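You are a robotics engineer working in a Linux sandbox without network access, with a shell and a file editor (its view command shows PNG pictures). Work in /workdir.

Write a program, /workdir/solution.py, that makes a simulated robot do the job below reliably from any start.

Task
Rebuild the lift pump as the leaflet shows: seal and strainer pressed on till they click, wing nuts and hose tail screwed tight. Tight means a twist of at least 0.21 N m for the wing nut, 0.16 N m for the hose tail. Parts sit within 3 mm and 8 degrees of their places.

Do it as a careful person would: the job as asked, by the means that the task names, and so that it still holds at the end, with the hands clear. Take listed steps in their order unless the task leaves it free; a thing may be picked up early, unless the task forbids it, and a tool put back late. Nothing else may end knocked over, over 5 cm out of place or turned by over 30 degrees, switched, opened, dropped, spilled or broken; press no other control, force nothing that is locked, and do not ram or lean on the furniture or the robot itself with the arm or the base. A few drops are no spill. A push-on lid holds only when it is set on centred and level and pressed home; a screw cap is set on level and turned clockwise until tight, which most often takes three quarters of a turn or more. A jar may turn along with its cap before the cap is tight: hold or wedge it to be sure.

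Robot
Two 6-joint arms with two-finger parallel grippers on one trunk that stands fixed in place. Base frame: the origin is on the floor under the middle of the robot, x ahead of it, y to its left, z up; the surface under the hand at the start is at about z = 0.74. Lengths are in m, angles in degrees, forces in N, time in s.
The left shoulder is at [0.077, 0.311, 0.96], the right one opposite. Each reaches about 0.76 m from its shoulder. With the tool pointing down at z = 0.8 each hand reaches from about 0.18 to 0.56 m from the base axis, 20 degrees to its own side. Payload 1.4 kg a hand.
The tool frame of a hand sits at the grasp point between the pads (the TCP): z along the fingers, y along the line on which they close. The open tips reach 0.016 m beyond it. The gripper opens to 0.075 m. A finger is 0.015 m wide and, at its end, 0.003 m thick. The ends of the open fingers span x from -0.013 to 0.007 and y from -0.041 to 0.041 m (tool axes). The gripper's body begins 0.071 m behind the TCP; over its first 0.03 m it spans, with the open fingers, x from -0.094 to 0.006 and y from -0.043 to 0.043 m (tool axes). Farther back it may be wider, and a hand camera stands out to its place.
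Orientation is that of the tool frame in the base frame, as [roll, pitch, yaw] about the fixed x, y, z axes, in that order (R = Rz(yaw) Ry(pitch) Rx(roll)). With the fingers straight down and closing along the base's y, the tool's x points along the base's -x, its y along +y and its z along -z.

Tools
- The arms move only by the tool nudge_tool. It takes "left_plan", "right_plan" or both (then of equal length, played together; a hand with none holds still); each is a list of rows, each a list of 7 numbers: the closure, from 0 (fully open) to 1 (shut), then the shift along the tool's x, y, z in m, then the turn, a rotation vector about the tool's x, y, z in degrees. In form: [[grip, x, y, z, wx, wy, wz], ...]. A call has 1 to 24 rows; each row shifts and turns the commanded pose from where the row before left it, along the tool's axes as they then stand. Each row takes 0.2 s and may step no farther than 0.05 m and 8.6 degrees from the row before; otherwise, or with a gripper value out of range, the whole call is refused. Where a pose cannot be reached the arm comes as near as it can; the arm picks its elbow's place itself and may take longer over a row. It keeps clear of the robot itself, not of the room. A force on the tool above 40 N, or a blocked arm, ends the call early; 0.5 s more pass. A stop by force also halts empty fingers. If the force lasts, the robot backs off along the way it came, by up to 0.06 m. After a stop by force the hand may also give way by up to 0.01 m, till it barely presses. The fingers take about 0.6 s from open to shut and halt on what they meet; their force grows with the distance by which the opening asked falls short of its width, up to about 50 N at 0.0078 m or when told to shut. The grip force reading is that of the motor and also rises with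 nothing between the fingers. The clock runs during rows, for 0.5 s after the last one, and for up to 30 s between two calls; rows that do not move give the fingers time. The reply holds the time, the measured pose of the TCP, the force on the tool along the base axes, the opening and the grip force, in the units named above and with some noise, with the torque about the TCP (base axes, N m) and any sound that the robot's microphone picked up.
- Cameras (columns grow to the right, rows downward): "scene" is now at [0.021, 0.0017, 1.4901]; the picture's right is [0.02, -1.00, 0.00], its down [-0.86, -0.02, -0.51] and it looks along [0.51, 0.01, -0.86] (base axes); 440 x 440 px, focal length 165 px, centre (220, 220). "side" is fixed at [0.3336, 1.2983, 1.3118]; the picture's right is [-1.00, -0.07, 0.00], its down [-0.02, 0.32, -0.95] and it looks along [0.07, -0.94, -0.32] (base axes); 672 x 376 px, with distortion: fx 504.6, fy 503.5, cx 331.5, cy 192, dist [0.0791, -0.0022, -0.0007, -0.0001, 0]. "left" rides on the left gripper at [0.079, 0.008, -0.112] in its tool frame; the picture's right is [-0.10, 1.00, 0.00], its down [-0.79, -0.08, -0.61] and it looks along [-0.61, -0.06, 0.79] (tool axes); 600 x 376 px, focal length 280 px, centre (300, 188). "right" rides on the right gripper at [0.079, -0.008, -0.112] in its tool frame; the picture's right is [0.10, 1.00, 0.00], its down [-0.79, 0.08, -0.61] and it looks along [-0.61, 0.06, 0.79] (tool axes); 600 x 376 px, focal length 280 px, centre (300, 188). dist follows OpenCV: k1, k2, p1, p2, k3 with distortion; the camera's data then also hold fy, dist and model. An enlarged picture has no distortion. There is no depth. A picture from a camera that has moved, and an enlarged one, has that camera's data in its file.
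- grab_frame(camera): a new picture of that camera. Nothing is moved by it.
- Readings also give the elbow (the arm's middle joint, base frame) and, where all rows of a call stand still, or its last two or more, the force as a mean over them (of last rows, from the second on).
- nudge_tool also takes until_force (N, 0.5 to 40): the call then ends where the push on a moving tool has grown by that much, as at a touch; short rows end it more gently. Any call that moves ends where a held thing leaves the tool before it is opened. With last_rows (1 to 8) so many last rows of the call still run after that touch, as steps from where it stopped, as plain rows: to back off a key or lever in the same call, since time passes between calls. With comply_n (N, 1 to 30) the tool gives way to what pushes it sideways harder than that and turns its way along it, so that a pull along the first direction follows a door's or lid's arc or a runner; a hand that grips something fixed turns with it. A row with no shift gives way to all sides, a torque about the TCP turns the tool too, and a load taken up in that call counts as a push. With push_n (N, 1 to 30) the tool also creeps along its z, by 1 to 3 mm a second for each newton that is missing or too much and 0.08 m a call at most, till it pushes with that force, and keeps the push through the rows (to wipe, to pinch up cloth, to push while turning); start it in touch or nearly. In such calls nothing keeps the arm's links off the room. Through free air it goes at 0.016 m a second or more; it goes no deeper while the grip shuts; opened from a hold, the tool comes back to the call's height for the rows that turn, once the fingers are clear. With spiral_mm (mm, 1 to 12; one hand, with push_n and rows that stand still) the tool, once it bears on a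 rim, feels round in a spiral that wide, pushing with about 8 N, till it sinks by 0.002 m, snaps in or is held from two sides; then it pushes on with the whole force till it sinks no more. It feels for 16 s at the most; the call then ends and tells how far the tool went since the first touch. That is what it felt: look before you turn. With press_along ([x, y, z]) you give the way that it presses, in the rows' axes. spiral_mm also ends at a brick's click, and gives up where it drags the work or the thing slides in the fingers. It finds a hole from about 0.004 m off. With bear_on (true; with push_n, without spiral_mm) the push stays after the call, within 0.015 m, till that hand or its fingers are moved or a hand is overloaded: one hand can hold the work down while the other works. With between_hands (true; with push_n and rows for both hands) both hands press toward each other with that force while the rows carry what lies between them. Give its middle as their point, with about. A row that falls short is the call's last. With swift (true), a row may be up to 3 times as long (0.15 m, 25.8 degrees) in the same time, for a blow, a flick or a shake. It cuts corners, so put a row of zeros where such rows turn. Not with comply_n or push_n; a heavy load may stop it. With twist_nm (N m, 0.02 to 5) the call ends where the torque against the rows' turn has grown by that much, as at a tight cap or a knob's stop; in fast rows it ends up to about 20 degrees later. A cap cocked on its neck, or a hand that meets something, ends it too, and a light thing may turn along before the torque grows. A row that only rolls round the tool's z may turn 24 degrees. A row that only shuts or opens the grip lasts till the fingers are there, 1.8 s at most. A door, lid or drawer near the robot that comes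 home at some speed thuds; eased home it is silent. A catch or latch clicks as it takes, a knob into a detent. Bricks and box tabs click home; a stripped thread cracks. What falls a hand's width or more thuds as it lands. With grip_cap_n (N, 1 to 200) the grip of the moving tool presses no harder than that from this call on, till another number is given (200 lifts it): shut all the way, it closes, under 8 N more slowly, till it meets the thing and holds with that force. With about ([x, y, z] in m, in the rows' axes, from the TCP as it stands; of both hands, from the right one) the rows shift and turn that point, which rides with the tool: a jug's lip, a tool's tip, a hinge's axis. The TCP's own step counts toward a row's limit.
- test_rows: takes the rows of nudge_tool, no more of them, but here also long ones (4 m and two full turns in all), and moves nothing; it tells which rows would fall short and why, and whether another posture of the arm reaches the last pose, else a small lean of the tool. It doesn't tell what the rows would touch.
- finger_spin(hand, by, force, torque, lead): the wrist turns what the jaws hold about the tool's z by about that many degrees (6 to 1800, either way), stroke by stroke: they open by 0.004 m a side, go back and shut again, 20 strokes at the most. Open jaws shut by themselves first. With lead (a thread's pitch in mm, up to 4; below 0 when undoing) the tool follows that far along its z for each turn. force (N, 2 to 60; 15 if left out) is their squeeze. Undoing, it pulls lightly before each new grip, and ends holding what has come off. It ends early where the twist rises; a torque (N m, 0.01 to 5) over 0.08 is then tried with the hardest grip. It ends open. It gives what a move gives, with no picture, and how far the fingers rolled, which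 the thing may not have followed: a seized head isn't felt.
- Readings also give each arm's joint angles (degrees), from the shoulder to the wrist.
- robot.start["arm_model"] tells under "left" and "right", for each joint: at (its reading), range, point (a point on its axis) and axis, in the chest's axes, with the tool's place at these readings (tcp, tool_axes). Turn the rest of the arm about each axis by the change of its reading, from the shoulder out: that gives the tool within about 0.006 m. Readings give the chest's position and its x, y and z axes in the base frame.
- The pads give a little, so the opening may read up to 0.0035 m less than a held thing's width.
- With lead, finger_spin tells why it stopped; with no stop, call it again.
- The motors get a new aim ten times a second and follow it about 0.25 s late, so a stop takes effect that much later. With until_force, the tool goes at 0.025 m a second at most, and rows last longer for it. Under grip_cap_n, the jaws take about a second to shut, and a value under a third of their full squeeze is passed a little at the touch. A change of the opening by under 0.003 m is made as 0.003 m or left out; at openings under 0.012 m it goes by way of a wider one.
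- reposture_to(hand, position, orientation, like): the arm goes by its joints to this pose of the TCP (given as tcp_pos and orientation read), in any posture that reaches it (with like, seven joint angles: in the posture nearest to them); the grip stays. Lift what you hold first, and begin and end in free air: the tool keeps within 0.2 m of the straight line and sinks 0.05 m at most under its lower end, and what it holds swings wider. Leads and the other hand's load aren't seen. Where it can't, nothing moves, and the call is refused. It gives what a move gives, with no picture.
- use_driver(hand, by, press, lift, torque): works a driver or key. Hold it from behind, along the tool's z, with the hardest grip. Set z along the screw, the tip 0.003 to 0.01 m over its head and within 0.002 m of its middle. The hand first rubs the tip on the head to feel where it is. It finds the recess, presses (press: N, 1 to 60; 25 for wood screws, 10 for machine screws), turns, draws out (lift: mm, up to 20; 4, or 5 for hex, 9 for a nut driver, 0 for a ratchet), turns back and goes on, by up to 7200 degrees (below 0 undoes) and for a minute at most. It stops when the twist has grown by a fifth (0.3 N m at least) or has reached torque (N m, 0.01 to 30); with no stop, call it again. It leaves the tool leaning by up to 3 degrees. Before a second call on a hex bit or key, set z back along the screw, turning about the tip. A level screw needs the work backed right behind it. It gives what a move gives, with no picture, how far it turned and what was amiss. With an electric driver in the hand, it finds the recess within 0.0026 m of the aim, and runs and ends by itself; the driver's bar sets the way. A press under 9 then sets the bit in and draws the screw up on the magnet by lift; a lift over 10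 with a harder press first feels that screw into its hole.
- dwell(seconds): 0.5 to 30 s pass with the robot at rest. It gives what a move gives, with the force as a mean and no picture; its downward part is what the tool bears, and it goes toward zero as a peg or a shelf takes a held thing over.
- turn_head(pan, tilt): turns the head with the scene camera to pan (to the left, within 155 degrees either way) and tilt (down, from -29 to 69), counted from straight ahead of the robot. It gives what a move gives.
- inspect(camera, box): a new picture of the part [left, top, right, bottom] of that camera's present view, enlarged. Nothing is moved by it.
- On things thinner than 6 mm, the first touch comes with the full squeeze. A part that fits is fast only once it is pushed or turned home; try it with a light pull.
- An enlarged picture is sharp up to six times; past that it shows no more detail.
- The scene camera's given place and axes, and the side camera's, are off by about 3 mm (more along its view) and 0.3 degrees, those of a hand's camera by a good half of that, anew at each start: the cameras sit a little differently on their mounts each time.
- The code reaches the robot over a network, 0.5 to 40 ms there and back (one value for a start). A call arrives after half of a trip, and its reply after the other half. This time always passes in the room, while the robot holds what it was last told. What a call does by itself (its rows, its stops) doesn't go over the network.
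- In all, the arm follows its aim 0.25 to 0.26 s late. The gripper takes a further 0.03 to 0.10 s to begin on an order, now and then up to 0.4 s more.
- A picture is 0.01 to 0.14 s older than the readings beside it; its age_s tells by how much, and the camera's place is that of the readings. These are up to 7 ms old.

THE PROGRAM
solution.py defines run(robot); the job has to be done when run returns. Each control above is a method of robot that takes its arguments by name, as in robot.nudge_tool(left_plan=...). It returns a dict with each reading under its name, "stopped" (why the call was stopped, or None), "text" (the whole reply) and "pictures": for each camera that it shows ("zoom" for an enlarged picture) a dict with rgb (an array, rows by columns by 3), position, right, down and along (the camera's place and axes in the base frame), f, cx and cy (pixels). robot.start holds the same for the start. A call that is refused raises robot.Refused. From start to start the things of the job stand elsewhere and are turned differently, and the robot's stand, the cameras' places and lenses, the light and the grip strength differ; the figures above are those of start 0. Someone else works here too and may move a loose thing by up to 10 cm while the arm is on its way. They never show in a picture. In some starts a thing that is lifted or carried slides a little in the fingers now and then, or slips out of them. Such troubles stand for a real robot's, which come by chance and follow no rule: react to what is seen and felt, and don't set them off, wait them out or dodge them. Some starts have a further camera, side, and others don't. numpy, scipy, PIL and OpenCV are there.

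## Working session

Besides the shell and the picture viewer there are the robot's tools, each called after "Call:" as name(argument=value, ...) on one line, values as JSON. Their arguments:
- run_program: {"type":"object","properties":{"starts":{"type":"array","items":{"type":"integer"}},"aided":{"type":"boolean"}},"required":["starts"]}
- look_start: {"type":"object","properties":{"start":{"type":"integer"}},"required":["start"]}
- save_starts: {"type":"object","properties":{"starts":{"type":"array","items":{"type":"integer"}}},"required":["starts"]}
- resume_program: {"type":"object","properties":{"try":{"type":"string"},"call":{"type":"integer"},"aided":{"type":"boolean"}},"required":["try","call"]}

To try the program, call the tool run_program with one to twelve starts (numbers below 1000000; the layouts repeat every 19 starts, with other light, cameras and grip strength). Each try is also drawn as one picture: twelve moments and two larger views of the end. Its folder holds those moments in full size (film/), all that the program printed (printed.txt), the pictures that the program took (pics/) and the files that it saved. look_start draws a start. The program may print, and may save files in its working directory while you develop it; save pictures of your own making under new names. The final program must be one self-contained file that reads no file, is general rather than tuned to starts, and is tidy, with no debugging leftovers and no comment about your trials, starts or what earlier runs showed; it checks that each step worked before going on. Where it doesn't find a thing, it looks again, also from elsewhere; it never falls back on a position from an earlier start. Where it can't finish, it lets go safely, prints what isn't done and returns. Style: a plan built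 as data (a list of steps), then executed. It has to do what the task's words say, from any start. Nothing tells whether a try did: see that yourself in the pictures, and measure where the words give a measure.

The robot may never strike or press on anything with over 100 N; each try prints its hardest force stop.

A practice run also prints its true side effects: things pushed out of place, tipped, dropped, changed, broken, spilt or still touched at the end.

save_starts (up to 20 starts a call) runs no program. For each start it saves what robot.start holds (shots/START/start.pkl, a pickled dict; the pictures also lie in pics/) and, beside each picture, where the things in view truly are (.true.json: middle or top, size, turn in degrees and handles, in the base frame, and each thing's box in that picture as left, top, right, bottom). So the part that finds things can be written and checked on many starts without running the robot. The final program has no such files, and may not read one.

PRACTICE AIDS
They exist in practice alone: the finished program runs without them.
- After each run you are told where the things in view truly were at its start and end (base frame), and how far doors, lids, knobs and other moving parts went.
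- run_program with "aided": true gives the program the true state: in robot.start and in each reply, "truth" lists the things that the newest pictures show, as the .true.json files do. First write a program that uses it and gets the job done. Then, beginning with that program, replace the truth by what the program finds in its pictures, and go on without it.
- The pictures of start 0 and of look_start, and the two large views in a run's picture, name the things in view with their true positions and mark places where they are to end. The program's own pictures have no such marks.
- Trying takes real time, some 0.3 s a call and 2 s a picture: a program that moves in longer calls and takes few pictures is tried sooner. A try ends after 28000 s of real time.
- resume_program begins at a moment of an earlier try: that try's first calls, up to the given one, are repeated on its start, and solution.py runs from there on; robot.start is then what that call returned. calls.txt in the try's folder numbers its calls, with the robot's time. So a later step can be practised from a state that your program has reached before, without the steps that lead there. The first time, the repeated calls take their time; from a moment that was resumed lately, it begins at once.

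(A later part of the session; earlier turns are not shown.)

```bash
cd /workdir/dev; cat models.py arm.py
```

```text
# ---------------------------------------------------------------- the kit and the hand

TABLE_TOP, BOARD_TOP = 740.0, 754.0
STUDS = (-90, 30, 150)
STUD_CIRCLE, STUD_TOP = 44.0, 85.7
OUTLET = (0.0, 62.0)

BOARD = Shape(
    box((-125, 125), (-290, 290), (TABLE_TOP - BOARD_TOP, 0)),
    *[tube(0, 2.3, -1, 5.4, (-75, y)) for y in (-110, -172, -234)],
    tube(7.2, 11.3, -1, 8.7, (-75, 245)), tube(0, 9.3, -1, 3.5, (50, 255)), tube(0, 19.8, -1, 3.5, (50, -150)))

PUMP = Shape(
    box((-46.2, 46.2), (-54.7, 54.7), (0, 6.8)),
    *[box(xs, (-64.4, 64.4), (0, 6.3)) for xs in ((-54.4, -46.3), (46.3, 54.4))],
    *[box((-54.4, 54.4), ys, (0, 6.3)) for ys in ((-64.4, -56.4), (56.4, 64.4))],
    Lathe([(0, 6), (36, 6), (36, 48.2), (33.9, 50.3), (0, 50.3)]),
    Lathe([(0, 49), (28.9, 49), (28.9, 66), (22, 66), (22, 56.4), (0, 56.4)]),
    Lathe([(0, 55), (3.95, 55), (3.95, 79), (0, 79)], rings=()),
    tube(0, 13, 50.4, 73.8, OUTLET), tube(8.25, 9.9, 73, 84.1, OUTLET), box((-7.9, 7.9), (25, 52), (50.4, 64)),
    *[solid for a in STUDS for solid in (
        tube(0, 7.9, 50.4, 66, polar(STUD_CIRCLE, a)), box((25, STUD_CIRCLE), (-6.9, 6.9), (50.4, 66), a),
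        Lathe([(0, 65), (2.9, 65), (2.9, STUD_TOP - 0.9), (2, STUD_TOP), (0, STUD_TOP)], polar(STUD_CIRCLE, a), (3,)))])

KIT = Shape(*PUMP.solids, *BOARD.solids)
POSTS = Shape(tube(0, 9, -1, 7, (-75, 115)), tube(0, 14, -1, 7, (-75, 180)),
              box((3, 67), (155, 161), (-1, 8)), box((3, 67), (189, 195), (-1, 8)))
STAND = box((-120, 164), (-455, 455), (800, 860))


def ears(width, height):
    return [solid for a in STUDS for solid in (tube(3.6, 8, 0, height, polar(STUD_CIRCLE, a)),
                                               box((26, 39), (-width / 2, width / 2), (0, height), a))]


def vanes():
    solids = []
    for turn in range(0, 360, 60):
        line = [polar(r, a + turn) for r, a in ((7, 38), (13.5, 43.8), (19.7, 56.4))]
        for p, q in zip(line, line[1:]):
            side = np.cross(unit(q - p), EZ) * 0.76
            solids.append(Convex([end + s * side + z * EZ for end in (p, q) for s in (-1, 1) for z in (1, 9.3)]))
    return solids


PAD_SPOTS = [(-3.5, 10), (-2, 7), (-1, 5), (0, 3.5), (0, 2.5), (3, 5), (3, 3), (-3, 3.5)]


class Part:
    """A kind of loose part, upright on its origin.

    period: the turn about z after which it is the same (15 stands for round).
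    pinches: the ways to hold it, as (a frame between the pads with y across them, width).
    rests: the tilts about x at which it can lie on a flat top.
    """

    def __init__(self, name, solids, period, pinches, rests=(0,), squeeze=50):
        self.name, self.shape, self.period, self.squeeze = name, Shape(*solids), period, squeeze
        self.points = np.vstack([solid.edges(1e4 * EX, 2.0)[0] for solid in solids])
        self.middle = np.array([0, 0, self.points[:, 2].max() / 2])
        self.radius = norm(self.points - self.middle).max()
        self.spins = np.array([spin(a) for a in range(0, 360, period)])
        self.rests = {tilt: self.resting(rot(EX * tilt)) for tilt in rests}
        tilts = range(-30, 61, 10) if len(rests) == 1 else range(-170, 181, 10)
        self.grasps = [Grasp(at @ tool_pose((0, 0, 0), 0, tilt), width, *spot)
                       for at, width in pinches for tilt in tilts for spot in PAD_SPOTS]

    def resting(self, R):
        """Its pose when turned by R, with its lowest point at z = 0 and its middle over the origin."""
        x, y, _ = R @ self.middle
        return pose((-x, -y, -(self.points @ R[2]).min()), R)


class Grasp:
    """The tool's pose in a part's frame when the pinch lies on the pads at x, so deep behind their tips."""

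    def __init__(self, pinch, width, x, depth):
        self.T, self.width, self.spot = pinch @ pose((-x, 0, depth - 16)), width, np.array([x, 0, 16 - depth])
        self.margin = min(depth, 6.5 - x, 0.7 * (x + 4 + depth))


def across(width, height, yaws=(0,), at=(0, 0)):
    return [(pose((at[0], at[1], height)) @ spin(yaw), width) for yaw in yaws]


def lengthwise(length):
    return [(pose((0, 0, length / 2), rot(EX * side)), length) for side in (-90, 90)]


WING = [(5.2, 2.7), (12.6, 6.4), (14.4, 12.6), (13.4, 18.9), (8.7, 19), (4.8, 8)]
BARBS = [(7, 13), (7, 18.5), (8, 18.5), (7, 24.2), (8, 24.2), (7, 29.8), (8, 29.8), (7, 35.5)]

SEAL = Part('seal', [Lathe([(4.25, 0), (10, 0), (10, 2.65), (10, 4.74), (10, 7.5), (5, 7.5), (4.25, 6.75)])],
            15, across(20, 5.5), (0, 90))
IMPELLER = Part('impeller', [tube(4.22, 20, 0, 2.25), tube(4.22, 8, 1, 15), box((-4, 4), (-4.9, -2.87), (1, 14.999)), *vanes()],
                360, across(16, 13.5, range(0, 360, 15)))
GASKET = Part('gasket', [tube(22, 29, 0, 3.5), *ears(10, 3.5)],
              120, across(16, 3, (-110, -90, -70, 70, 90, 110), (0, -STUD_CIRCLE)))
COVER = Part('cover', [Lathe([(9.9, 0), (29, 0), (29, 6.5), (26.8, 6.5), (26.8, 9.6), (13.9, 9.6), (13.9, 23.5), (9.9, 23.5)]),
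                       *ears(12, 6.5)],
             120, across(27.8, 18, range(0, 120, 15)))
NUT = Part('wing nut', [tube(3.3, 7, 0, 8.5), *[Convex([(s * x, y, z) for x, z in WING for y in (-2.2, 2.2)]) for s in (-1, 1)]],
           180, across(14, 6) + across(28.8, 12.6, [90]), (0, 90, 115))
STRAINER = Part('strainer', [Lathe([(0, 12.5), (14.4, 12.5), (14.4, 1), (15.2, 0), (17, 0), (17, 19.5), (14.5, 22), (0, 22)])],
                15, across(34, 11), (0, 90, 180))
POPPET = Part('poppet', [Lathe([(0, 0), (6, 0), (7, 1), (7, 14.7), (4, 17.8), (4, 37), (3, 38), (0, 38)])],
              15, across(8, 31), (0, 90))
TAIL = Part('hose tail', [Lathe([(4.7, 10), (10.5, 10), (10.5, 0), (14.7, 0), (14.7, 8), (14.7, 13), *BARBS, (4.7, 35.5)],
                                rings=(0, 2, 3, 4, 5, 13, 14))],
            15, across(29.4, 8) + across(16, 27), (0, 107))

FINGER = [(16, -4, 2.7), (-13, -32, 7.4), (-48, -94, 22), (-62, -94, 26)]


def hand_shape(opening):
    """What the hand hides from its own camera."""
    solids = [box((-94, 8), (-70, 70), (-110, -60), drawn=False)]
    for side in (-1, 1):
        cuts = [[(x, side * (opening / 2 + y), z) for x in (back, 6.5) for y in (-0.3, thick + 0.5)] for z, back, thick in FINGER]
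        solids += [Convex(a + b, drawn=False) for a, b in zip(cuts, cuts[1:])]
    return Shape(*solids)


def open_fingers():
    """The edges that the hand's camera sees of the wide open fingers."""
    outer = [(6.4, 39.7, 13.7), (6.4, 44.5, -12.8), (6.4, 59.3, -48)]
    inner = [(6.4, 37, 13.7), (-6.5, 37, 13.7), (-40.5, 38.4, -27)]
    return Shape(*[Wire(np.array(outer[::-1] + inner) * (1, side, 1)) for side in (-1, 1)])


@functools.lru_cache(None)
def hand_balls(opening):
    """Balls (x, y, z, radius) in the tool frame that stand for the hand when clearances are reckoned."""
    zs, backs, thicks = np.array(FINGER[::-1]).T
    balls = [(86, y, -120, 12) for y in (-8, 8)] + [(x, 0, -116, 10) for x in (10, 35, 60)]
    balls += [(x, y, -82, 20) for x in (-80, -45, -10) for y in (-45, -15, 15, 45)]
    balls += [(-50, 0, -120, 36), (-44, 0, -185, 70)]
    for z in (16, 14.5, 12, 8, 4, 0, -5, -11, -18, -26, -35, -45, -58):
        back, thick, step = np.interp(z, zs, backs), np.interp(z, zs, thicks), 3 + (16 - z) / 7
        for x in np.linspace(back + (z == 16), 6.5 - 1.5 * (z == 16), int((6.5 - back) / step) + 2):
            balls += [(x, side * (opening / 2 + y), z, (step - 3) / 3) for side in (-1, 1) for y in (0, thick)]
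    return np.array(balls)


# ---------------------------------------------------------------- one arm, calibrated by its own camera

FULL_OPENING = 75.0
FRICTION = np.array([0.15, 0.33, 0.25, 0.2, 0.22, 0.22])
STIFFNESS = np.array([70, 70, 70, 14, 10, 10.0])
# What parts the true pose from the reading: joint offsets, sag under weight, backlash, the stand,
# the camera's mount, and a rest that holds only near the present posture.
ERROR_MEAN = np.array([[0] * 6, [0, 0.04, 0, 0.3, 0.6, 0], [-0.15, -0.04, -0.01, -0.03, -0.06, -0.06],
                       [0] * 6, [0] * 6, [0] * 6], float).ravel()
ERROR_SPREAD = np.array([[1.5] * 6, [0, 0.08, 0.12, 0.3, 0.6, 0.8], [0.04] * 6,
                         [4, 4, 4, 0.7, 1.0, 0.7], [1.6] * 3 + [0.2] * 3, [0.3] * 3 + [0.06] * 3]).ravel()


class Trouble(Exception):
    """A step that went otherwise than planned."""


class Arm:
    """Poses given to it and told by it are the true ones of the fingers, in the bench's frame."""

    def __init__(self, robot, hand):
        self.robot, self.hand = robot, hand
        self.chain = Chain(robot.start, hand)
        self.view = robot.start['pictures'][hand]
        self.lens = inv(read_pose(robot.start, hand)) @ camera_pose(self.view)
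        self.error, self.cov = ERROR_MEAN.copy(), np.diag(ERROR_SPREAD ** 2)
        self.q = self.aim = self.chain.inverse(read_pose(robot.start, hand))
        self.way, self.trim = np.zeros(6), np.zeros(6)
        self.closure, self.cap, self.adrift = 0.0, 200.0, False
        self.note(robot.start)

    def tool(self, q=None, error=None):
        offset, sag, slack, stand, _, rest = (self.error if error is None else error).reshape(6, 6)
        q = (self.q if q is None else q) + offset
        T = self.chain.forward(q + sag * self.chain.load(q) + slack * self.way)
        return moved(self.chain.base, stand) @ inv(self.chain.base) @ T @ moved(np.eye(4), rest)

    def mount(self, error=None):
        return moved(np.eye(4), (self.error if error is None else error)[24:30]) @ self.lens

    def camera(self, error=None):
        return self.tool(None, error) @ self.mount(error)

    def rough_joints(self, T):
        offset, _, _, stand, _, rest = self.error.reshape(6, 6)
        base = self.chain.base
        return self.chain.inverse(base @ inv(moved(base, stand)) @ T @ inv(moved(np.eye(4), rest))) - offset

    def joints(self, T, way=None):
        offset, sag, slack = self.error[:18].reshape(3, 6)
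        q = self.rough_joints(T)
        if np.isnan(q).any():
            raise Trouble('a pose is out of reach')
        return q - sag * self.chain.load(q + offset) - slack * (self.way if way is None else way)

    def note(self, reply):
        """Take in the readings of a reply."""
        q = self.chain.inverse(read_pose(reply, self.hand))
        keep = np.exp(-norm(q - self.q) / 25)
        decay = np.r_[np.ones(30), np.full(6, keep)]
        self.error = self.error * decay
        self.cov = self.cov * np.outer(decay, decay) + np.diag((1 - decay ** 2) * ERROR_SPREAD ** 2)
        self.q, self.reply = q, reply
        self.opening = reply[self.hand + '_opening'] * 1000
        return reply

    def rows(self, path, pace):
        """Rows that lead the motors' aim through path: joint angles, or a number for a new closure."""
        rows, limit = [], np.array([49.5, 8.55]) * pace
        for goal in path:
            if np.isscalar(goal):
                self.closure, goal = float(goal), self.aim
            for count in range(1, 200):
                poses = [self.chain.forward(q) for q in np.linspace(self.aim, goal, count + 1)]
                steps = np.array([gap(np.eye(4), inv(a) @ b) for a, b in zip(poses, poses[1:])]).round(5)
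                if (norm(steps.reshape(-1, 2, 3)) < limit).all():
                    break
            rows += [[self.closure, *(step[:3] / 1000).tolist(), *step[3:].tolist()] for step in steps]
            self.way, self.aim = np.clip(self.way + (goal - self.aim) / FRICTION, -1, 1), goal
        return rows

    def run(self, path, pace=1.0, **options):
        """Aim the motors along path at a pace of up to 3."""
        rows = self.rows(path, pace)
        if pace > 1:
            options['swift'] = True
        for first in range(0, len(rows), 24):
            reply = self.note(self.robot.nudge_tool(**{self.hand + '_plan': rows[first:first + 24]}, **options))
            if reply['stopped'] or 'short' in reply['text']:
                self.aim, self.adrift = self.q, True
                break
        return reply

    def regain(self):
        """In free air: make the motors' aim known again after a call that ended early."""
        if self.adrift:
            T = self.chain.forward(self.aim)
            self.note(self.robot.reposture_to(
                hand=self.hand, position=(T[:3, 3] / 1000).tolist(),
                orientation=Rotation.from_matrix(T[:3, :3]).as_euler('xyz', degrees=True).tolist()))
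            self.adrift = False

    def follow(self, path, pace=1.0, **options):
        """Bring the motors through path, aiming ahead by what friction takes."""
        way, q, aims = self.way, self.q, []
        for goal in path:
            way, q = np.clip(way + (goal - q) / FRICTION, -1, 1), goal
            aims.append(goal + FRICTION * way)
        return self.run(aims, pace, **options)

    def line(self, A, B, step=25.0):
        d = gap(A, B)
        count = int(max(norm(d[:3]) / step, norm(d[3:]) / 8)) + 1
        return [self.joints(moved(A, d * i / count)) for i in range(1, count + 1)]

    def glide(self, T, step=25.0, **options):
        return self.follow(self.line(self.tool(), T, step), **options)

    def settle(self, T, within, tries=6):
        """Come down on T, each joint from one side, again and again till the tool is within so many mm."""
        drop = self.joints(T) - self.joints(shifted(T, 8 * EZ))
        way = np.where(np.abs(drop) > 0.1, np.sign(drop), 1)
        run_up = way * np.maximum(np.abs(drop), 0.9)
        for _ in range(tries):
            goal = self.joints(T, way)
            aim = goal + (FRICTION + self.trim) * way
            self.run([aim - run_up * share - 2 * FRICTION * way * (share == 1) for share in (1, 1, 0.6, 0.3, 0)])
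            self.trim = np.clip(self.trim + 0.5 * (goal - self.q) * way, -0.4, 0.6)
            miss = gap(self.tool(), T)
            if norm(miss[:3] * (1, 1, 0.5)) < within:
                break
        return miss

    def lead(self, force, torque=(0, 0, 0)):
        """How far the aim must lead the joints for the tool to exert a force and a torque."""
        here = self.chain.forward(self.q)
        J = np.array([gap(here, self.chain.forward(self.q + d)) / 0.01 for d in 0.01 * np.eye(6)])
        return np.degrees(J @ np.r_[np.degrees(force) / 1000, torque] / STIFFNESS)

    def shift(self, d, steps=1, **options):
        """Move the motors' aim on by what takes the tool d further."""
        T = self.tool()
        start = self.aim - self.joints(T)
        return self.run([start + self.joints(shifted(T, d * i / steps)) for i in range(1, steps + 1)], **options)

    def grip(self, opening, force=None):
        """Open to so many mm, or (opening 0) shut with the force."""
        self.closure = float(np.clip(1 - opening / FULL_OPENING, 0, 1))
        cap = 200.0 if force is None or force >= 50 else float(force)
        options = {} if cap == self.cap else {'grip_cap_n': cap}
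        self.cap = cap
        return self.run([self.aim], **options)

    def look(self, point=None, radius=0.0):
        """A picture by the hand's camera, enlarged to a ball round point if one is given."""
        here = Picture(self.view, self.camera())
        half = 0 if point is None else np.clip(radius * here.f / max(here.local(point)[2], 60), 31, 188)
        if point is None or half == 188:
            shot = self.robot.grab_frame(camera=self.hand)['pictures'][self.hand]
        else:
            half = half * here.size / here.size[1]
            middle = np.clip(here.project(point), half, here.size - half)
            box = np.round(np.r_[middle - half, middle + half]).astype(int).tolist()
            shot = self.robot.inspect(camera=self.hand, box=box)['pictures']['zoom']
        self.q = self.chain.inverse(camera_pose(shot) @ inv(self.lens))
        return Picture(shot, self.camera())

    def learn(self, pictures, shape, T, place, others=(), least=0.35):
        """Correct the arm's errors by pictures of a shape known to be at T; place(error) is the camera's pose."""
        at = place(self.error)
        pictures = [picture.placed(at) for picture in pictures]

        def seeming(error):
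            return gap(T, at @ inv(place(error)) @ T)

        H = np.array([seeming(self.error + d) / 0.01 for d in 0.01 * np.eye(len(self.error))]).T
        S = H @ self.cov @ H.T + spread(0.02, 0.005)
        widest = min(pictures, key=lambda picture: picture.f)
        doubt = np.sqrt(np.trace(S[:3, :3])) * widest.f / norm(T[:3, 3] - at[:3, 3])
        guess = T
        if doubt > 4:
            rolls = (0,) if doubt < 12 else (-4, -2, 0, 2, 4)
            found = search(widest, shape, [moved(T, np.r_[0, 0, 0, at[:3, 2] * a]) for a in rolls], min(3 * doubt, 70), others)
            if not found:
                return False
            guess = fit([widest], shape, found[0][1], T, S, others, (8, 5, 3)).T
        result = fit(pictures, shape, guess, T, S, others, (8, 5, 3, 3))
        d, weight = gap(T, result.T), np.linalg.inv(S)
        if result.share < least or d @ weight @ d > 80:
            return False
        gain = self.cov @ H.T @ weight
        for _ in range(3):
            self.error = self.error + gain @ (d - seeming(self.error))
        self.cov = self.cov - gain @ (S - np.linalg.inv(result.info + weight)) @ gain.T
        return True
```

```bash
cd /workdir/dev; cat plan.py find.py job.py
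```

```text
# ---------------------------------------------------------------- the bench, and ways to move things on it

HOVER = 45.0


class Thing:
    def __init__(self, part, T):
        self.part, self.T = part, T

    @property
    def middle(self):
        return apply(self.T, self.part.middle)


class Bench:
    """Where the kit, the parts and the clutter are."""

    def __init__(self, board):
        self.board, self.loose, self.built = board, [], []
        self.clutter = lambda P: np.full(len(P), 999.0)

    def seat(self, x, y, z):
        return self.board @ pose((x, y, z))

    def ground(self, P):
        """Height of the table, the board or what is fixed on it, under the points P."""
        P = apply(inv(self.board), np.atleast_2d(P))
        height = np.full(len(P), TABLE_TOP)
        for solid in BOARD.solids + POSTS.solids:
            top = solid.edges(1e4 * EX, 50.0)[0][:, 2].max()
            P[:, 2] = top - 0.1
            height = np.where(solid.distance(P) < 0, np.maximum(height, BOARD_TOP + top), height)
        return height

    def clearance(self, balls, T, but=None):
        """The least gap between balls that ride on T and anything else."""
        P, r = apply(T, balls[:, :3]), balls[:, 3]
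        gaps = np.min([P[:, 2] - TABLE_TOP, STAND.distance(P), self.clutter(P)], 0)
        low = P[:, 2] - r < BOARD_TOP + 35
        shapes = [(BOARD, self.board, low), (POSTS, self.board, low),
                  (PUMP, self.board, norm(P - apply(self.board, 40 * EZ)) - r < 115)]
        shapes += [(thing.part.shape, thing.T, norm(P - thing.middle) - r < thing.part.radius + 25)
                   for thing in self.loose + self.built if thing is not but]
        for shape, at, near in shapes:
            if near.any():
                gaps[near] = np.minimum(gaps[near], shape.distance(apply(inv(at), P[near])))
        return (gaps - r).min()

    def route(self, arm, goal, balls):
        """Joint angles from where the arm is to goal, lifted at the shoulder as far as is needed."""
        ends = [(T[:3, 3], self.clearance(balls, T)) for T in (arm.tool(), arm.tool(goal))]
        best, best_path = -np.inf, None
        for lift in (0, 3, 6, 10, 15, 21, 28):
            corners = [arm.q, arm.q - lift * np.eye(6)[1], goal - lift * np.eye(6)[1], goal] if lift else [arm.q, goal]
            spare = np.inf
            for a, b in zip(corners, corners[1:]):
                for q in np.linspace(a, b, int(norm(b - a) / 5) + 2)[1:]:
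                    T = arm.tool(q)
                    wanted = min(22, *[room + 0.25 * norm(T[:3, 3] - end) for end, room in ends])
                    spare = min(spare, self.clearance(balls, T) - wanted)
            if spare > -2:
                return corners[1:]
            if spare > best:
                best, best_path = spare, corners[1:]
        if best < -15:
            raise Trouble('no free way for the arm')
        return best_path


def effort(arm, T):
    """How awkward tool poses are for the arm, with the hover above each; infinite where out of reach."""
    q = arm.rough_joints(T)
    leeway = np.minimum(arm.chain.leeway(q), arm.chain.leeway(arm.rough_joints(pose(HOVER * EZ) @ T)))
    tilt = np.degrees(np.arctan2(-T[..., 2, 0], -T[..., 2, 2]))
    cost = (((tilt - 15) / 22) ** 2 + (T[..., 2, 1] / 0.15) ** 2 + (np.maximum(0, 20 - leeway) / 8) ** 2
            + (q[..., 5] / 70) ** 2 + ((q[..., 4] - 90) / 40) ** 2)
    return np.where((leeway > 4) & (np.abs(T[..., 2, 1]) < 0.6) & (tilt > -45) & (tilt < 80), cost, np.inf)


class Move:
    """Take a thing with grasp at the tool pose start and set it down, or fit it, at the tool pose end."""

    def __init__(self, arm, grasp, start, end, last):
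        self.arm, self.grasp, self.start, self.end, self.last = arm, grasp, start, end, last


def approach_opening(grasp):
    return min(grasp.width + 14, FULL_OPENING)


def choose(bench, arms, thing, goal, stops=(), near=None):
    """The first Move of the easiest chain that brings thing to goal, directly or by way of the poses in stops."""
    part, places = thing.part, [thing.T, goal, *stops]
    G = np.array([grasp.T for grasp in part.grasps])
    shallow = np.array([(8 - grasp.margin) ** 2 / 9 for grasp in part.grasps])
    holds = part.spins[:, None] @ G
    place, hold, tool, cost = [], [], [], []
    for i, at in enumerate(places):
        turned = (holds[..., :3, 1] @ at[2, :3], holds[..., :3, 2] @ at[2, :3])
        s, g = np.nonzero((np.abs(turned[0]) < (0.6 if i == 0 else 0.05)) & (turned[1] < -0.17))
        T = at @ holds[s, g]
        for a, arm in enumerate(arms):
            c = effort(arm, T) + shallow[g] + 1
            if i == 0 and near is not None:
                c = c + np.degrees(np.arccos(np.clip(((T[:, :3, :3] * near[:3, :3]).sum((1, 2)) - 1) / 2, -1, 1))) / 20
            ok = np.isfinite(c)
            place.append(np.full(ok.sum(), i))
            hold.append(a * len(G) + g[ok])
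            tool.append(T[ok])
            cost.append(c[ok])
    place, hold, tool, cost = (np.concatenate(x) for x in (place, hold, tool, cost))
    checked = np.zeros(len(cost), bool)

    def sound(k):
        grasp = part.grasps[hold[k] % len(G)]
        balls = hand_balls(grasp.width + 2)
        if (part.shape.distance(apply(grasp.T, balls[:, :3])) - balls[:, 3]).min() < 0.5:
            cost[hold % len(G) == hold[k] % len(G)] = np.inf
            return False
        balls = hand_balls(grasp.width + 5 if place[k] == 1 else approach_opening(grasp))
        room = min(bench.clearance(balls, tool[k], thing), bench.clearance(balls, shifted(tool[k], HOVER * EZ), thing),
                   bench.clearance(hand_balls(grasp.width - 2), tool[k], thing))
        cost[k] += np.inf if room < 0.2 else 2 * max(0, 2 - room) ** 2
        checked[k] = True
        return room >= 2

    for _ in range(4000):
        to_go = np.r_[np.inf, 0, np.full(len(stops), np.inf)]
        for _ in range(3 if len(stops) else 1):
            in_hand = np.full(len(arms) * len(G), np.inf)
            np.minimum.at(in_hand, hold, cost + to_go[place])
            np.minimum.at(to_go, place[place > 1], (cost + in_hand[hold] + 4)[place > 1])
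        chain, at = [], 0
        while at != 1 and len(chain) < 8:
            taking = np.where(place == at, cost + in_hand[hold], np.inf)
            if not np.isfinite(taking).any():
                return None
            take = taking.argmin()
            put = np.where(hold == hold[take], cost + to_go[place], np.inf).argmin()
            chain, at = chain + [take, put], place[put]
        if all(checked[k] or sound(k) for k in chain):
            take, put = chain[:2]
            return Move(arms[hold[take] // len(G)], part.grasps[hold[take] % len(G)], tool[take], tool[put], place[put] == 1)
    return None


# ---------------------------------------------------------------- finding things

def lie_doubt(bench, part, T):
    """Covariance of a resting pose: wide if the part may lean on an edge."""
    middle = apply(T, part.middle)
    ring = bench.ground([middle + polar(0.9 * part.radius, a) for a in range(0, 360, 30)])
    on_post = POSTS.distance(apply(inv(bench.board), [middle]) * (1, 1, 0))[0] < 0
    if np.ptp(ring) > 1 and not on_post:
        return spread((10, 10, 5), (15, 15, 30))
    return spread((10, 10, 0.8), (1, 1, 30)) if abs(T[2, 2]) > 0.99 else spread((10, 10, 1.2), (4, 4, 30))


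def ways_to_lie(bench, part, middle):
    """Poses that a part may have whose middle is over the given point."""
    ring = np.array([polar(0.9 * part.radius, a) for a in range(0, 360, 30)])
    heights = bench.ground(middle + ring)
    bases = [pose((*middle[:2], bench.ground(middle)[0]))]
    if np.ptp(heights) > 10:
        downhill = -unit((heights - heights.mean()) @ ring)
        bases += [pose((*middle[:2], heights.min() + 0.6 * np.ptp(heights)), rot(np.cross(EZ, downhill) * a)) for a in (15, 30)]
    return [base @ spin(yaw) @ rest for base in bases for tilt, rest in part.rests.items()
            for yaw in range(0, 360 if tilt % 180 else part.period, 15)]


def identify(bench, picture, part, guesses, reach, others=()):
    """The best fit of a part that lies within reach (mm) of one of the guessed poses."""
    eye = picture.at[:3, 3]
    scale = picture.f / picture.local(apply(guesses[0], part.middle))[2]
    shrink = int(np.clip(round(part.radius * scale / 16), 1, 6))
    best = Fit(guesses[0], np.zeros((6, 6)), 0.0, 0)
    for _, T, guess in search(picture, part.shape, guesses, reach * scale, others, shrink)[:5]:
        a, b = apply(guess, part.middle), apply(T, part.middle)
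        T = shifted(guess, eye + (b - eye) * (a[2] - eye[2]) / (b[2] - eye[2]) - a)
        reaches = [int(np.clip(r * scale, 3, 14)) for r in (2.5, 1.8, 1.2, 0.7, 0.5)]
        result = fit([picture], part.shape, T, T, lie_doubt(bench, part, T), others, reaches)
        if result.share > best.share:
            best = result
    return best


# ---------------------------------------------------------------- the job

class Job:
    def __init__(self, robot):
        self.robot = robot
        self.arms = [Arm(robot, hand) for hand in ('left', 'right')]
        self.bench = None

    def balls(self, arm, held=None):
        balls = hand_balls(round(arm.opening))
        return balls if held is None else np.vstack([balls, np.c_[apply(held.T, held.part.points[::5]), 0 * held.part.points[::5, 0]]])

    def travel(self, arm, T, held=None):
        arm.regain()
        arm.follow(self.bench.route(arm, arm.joints(T), self.balls(arm, held)))

    def parked(self, arm):
        side = np.sign(arm.chain.base[1, 3])
        return tool_pose((290, side * 370, 985), side * 17, 15)

    def park(self, arm):
        if norm(gap(arm.tool(), self.parked(arm))) > 30:
            self.travel(arm, self.parked(arm))

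    def occluders(self, arm, held=None, but=None):
        """What may hide things from the arm's camera."""
        tool = arm.tool()
        others = [(hand_shape(arm.opening), tool), (Shape(STAND), np.eye(4))]
        others += [(thing.part.shape, thing.T) for thing in self.bench.built if thing is not but]
        return others + ([(held.part.shape, tool @ held.T)] if held else [])

    def sight_pump(self, arm, held=None, wide=False):
        """Correct the arm's idea of its place by a look at the pump."""
        pictures = [arm.look(apply(self.bench.board, 45 * EZ), 75)] + ([arm.look()] if wide else [])
        return arm.learn(pictures, KIT, self.bench.board, arm.camera, self.occluders(arm, held))

    def viewpoint(self, arm, point, yaw, tilt, distance):
        """The tool pose from which the camera sees point just beyond the fingertips."""
        camera = tool_pose((0, 0, 0), yaw, tilt) @ arm.lens
        return tool_pose(point - distance * camera[:3, :3] @ unit(np.array([0, -0.33, 1])) - camera[:3, 3], yaw, tilt)

    def calibrate(self, arm):
        target = apply(self.bench.board, 50 * EZ)
        ahead = bearing(target - arm.chain.base[:3, 3])
        side, good = np.sign(arm.chain.base[1, 3]), 0
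        for turn, tilt, distance in [(0, 15, 270), (-50, 30, 240), (0, 45, 260), (55, 15, 230), (-85, -5, 240), (20, 30, 250), (-25, 20, 250)]:
            T = self.viewpoint(arm, target, ahead + side * turn, tilt, distance)
            if arm.chain.leeway(arm.rough_joints(T)) < 2 or self.bench.clearance(self.balls(arm), T) < 20:
                continue
            self.travel(arm, T)
            if not good:
                arm.learn([arm.look(apply(arm.tool(), (0, 0, 2)), 36)], open_fingers(), np.eye(4), arm.mount)
            good += self.sight_pump(arm, wide=True)
            if good == 4:
                return
        if good < 3:
            raise Trouble('the hand camera does not find the pump')

    def make_way(self, arm):
        for other in self.arms:
            if other is not arm:
                self.park(other)

    def sight(self, arm, thing, reach, guesses=None):
        """Find a thing anew in the hand's camera, within reach of where it is thought to be."""
        picture = arm.look(thing.middle, thing.part.radius + reach)
        result = identify(self.bench, picture, thing.part, guesses or [thing.T], reach, self.occluders(arm, but=thing))
        if result.share > 0.35:
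            thing.T = result.T
        return result.share > 0.35

    def sight_held(self, arm, held, slack=1.0):
        """Measure how the held part sits between the fingers; slack scales how far it may have slid."""
        picture = arm.look(apply(arm.tool(), held.middle), held.part.radius + 4 * slack).placed(arm.mount())
        others = [(hand_shape(arm.opening), np.eye(4))]
        spot, axis = held.grasp.spot, held.T[:3, 2]
        lever = np.eye(6)
        lever[:3, 3:] = np.radians(np.cross(np.eye(3), held.T[:3, 3] - spot)).T
        doubt = lever @ (spread((slack, 0.5, slack), (2, 3 * slack, 2)) + spread(0, (0, 0, 3 * slack), held.T[:3, :3])) @ lever.T
        swings = np.arange(-2, 3) * 3 * slack if held.part.period > 15 else [0]
        guesses = [pose(spot, rot(axis * a)) @ pose(-spot) @ held.T for a in swings]
        start = search(picture, held.part.shape, guesses, 2 * slack * picture.f / 140, others)[0][1]
        result = fit([picture], held.part.shape, start, held.T, doubt, others)
        if result.share > 0.3:
            held.T = result.T
        return result.share > 0.3

    def take(self, thing, move):
        """Grip a thing from the hover above it and lift it; the thing as it sits in the hand."""
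        arm, part = move.arm, thing.part
        arm.glide(shifted(move.start, 10 * EZ))
        arm.settle(move.start, 1.0, 3)
        self.sight(arm, thing, 4)
        arm.grip(0, part.squeeze)
        held = Thing(part, inv(move.grasp.T))
        held.grasp = move.grasp
        arm.glide(shifted(move.start, HOVER * EZ))
        self.sight_held(arm, held, 2.0)
        return held
```

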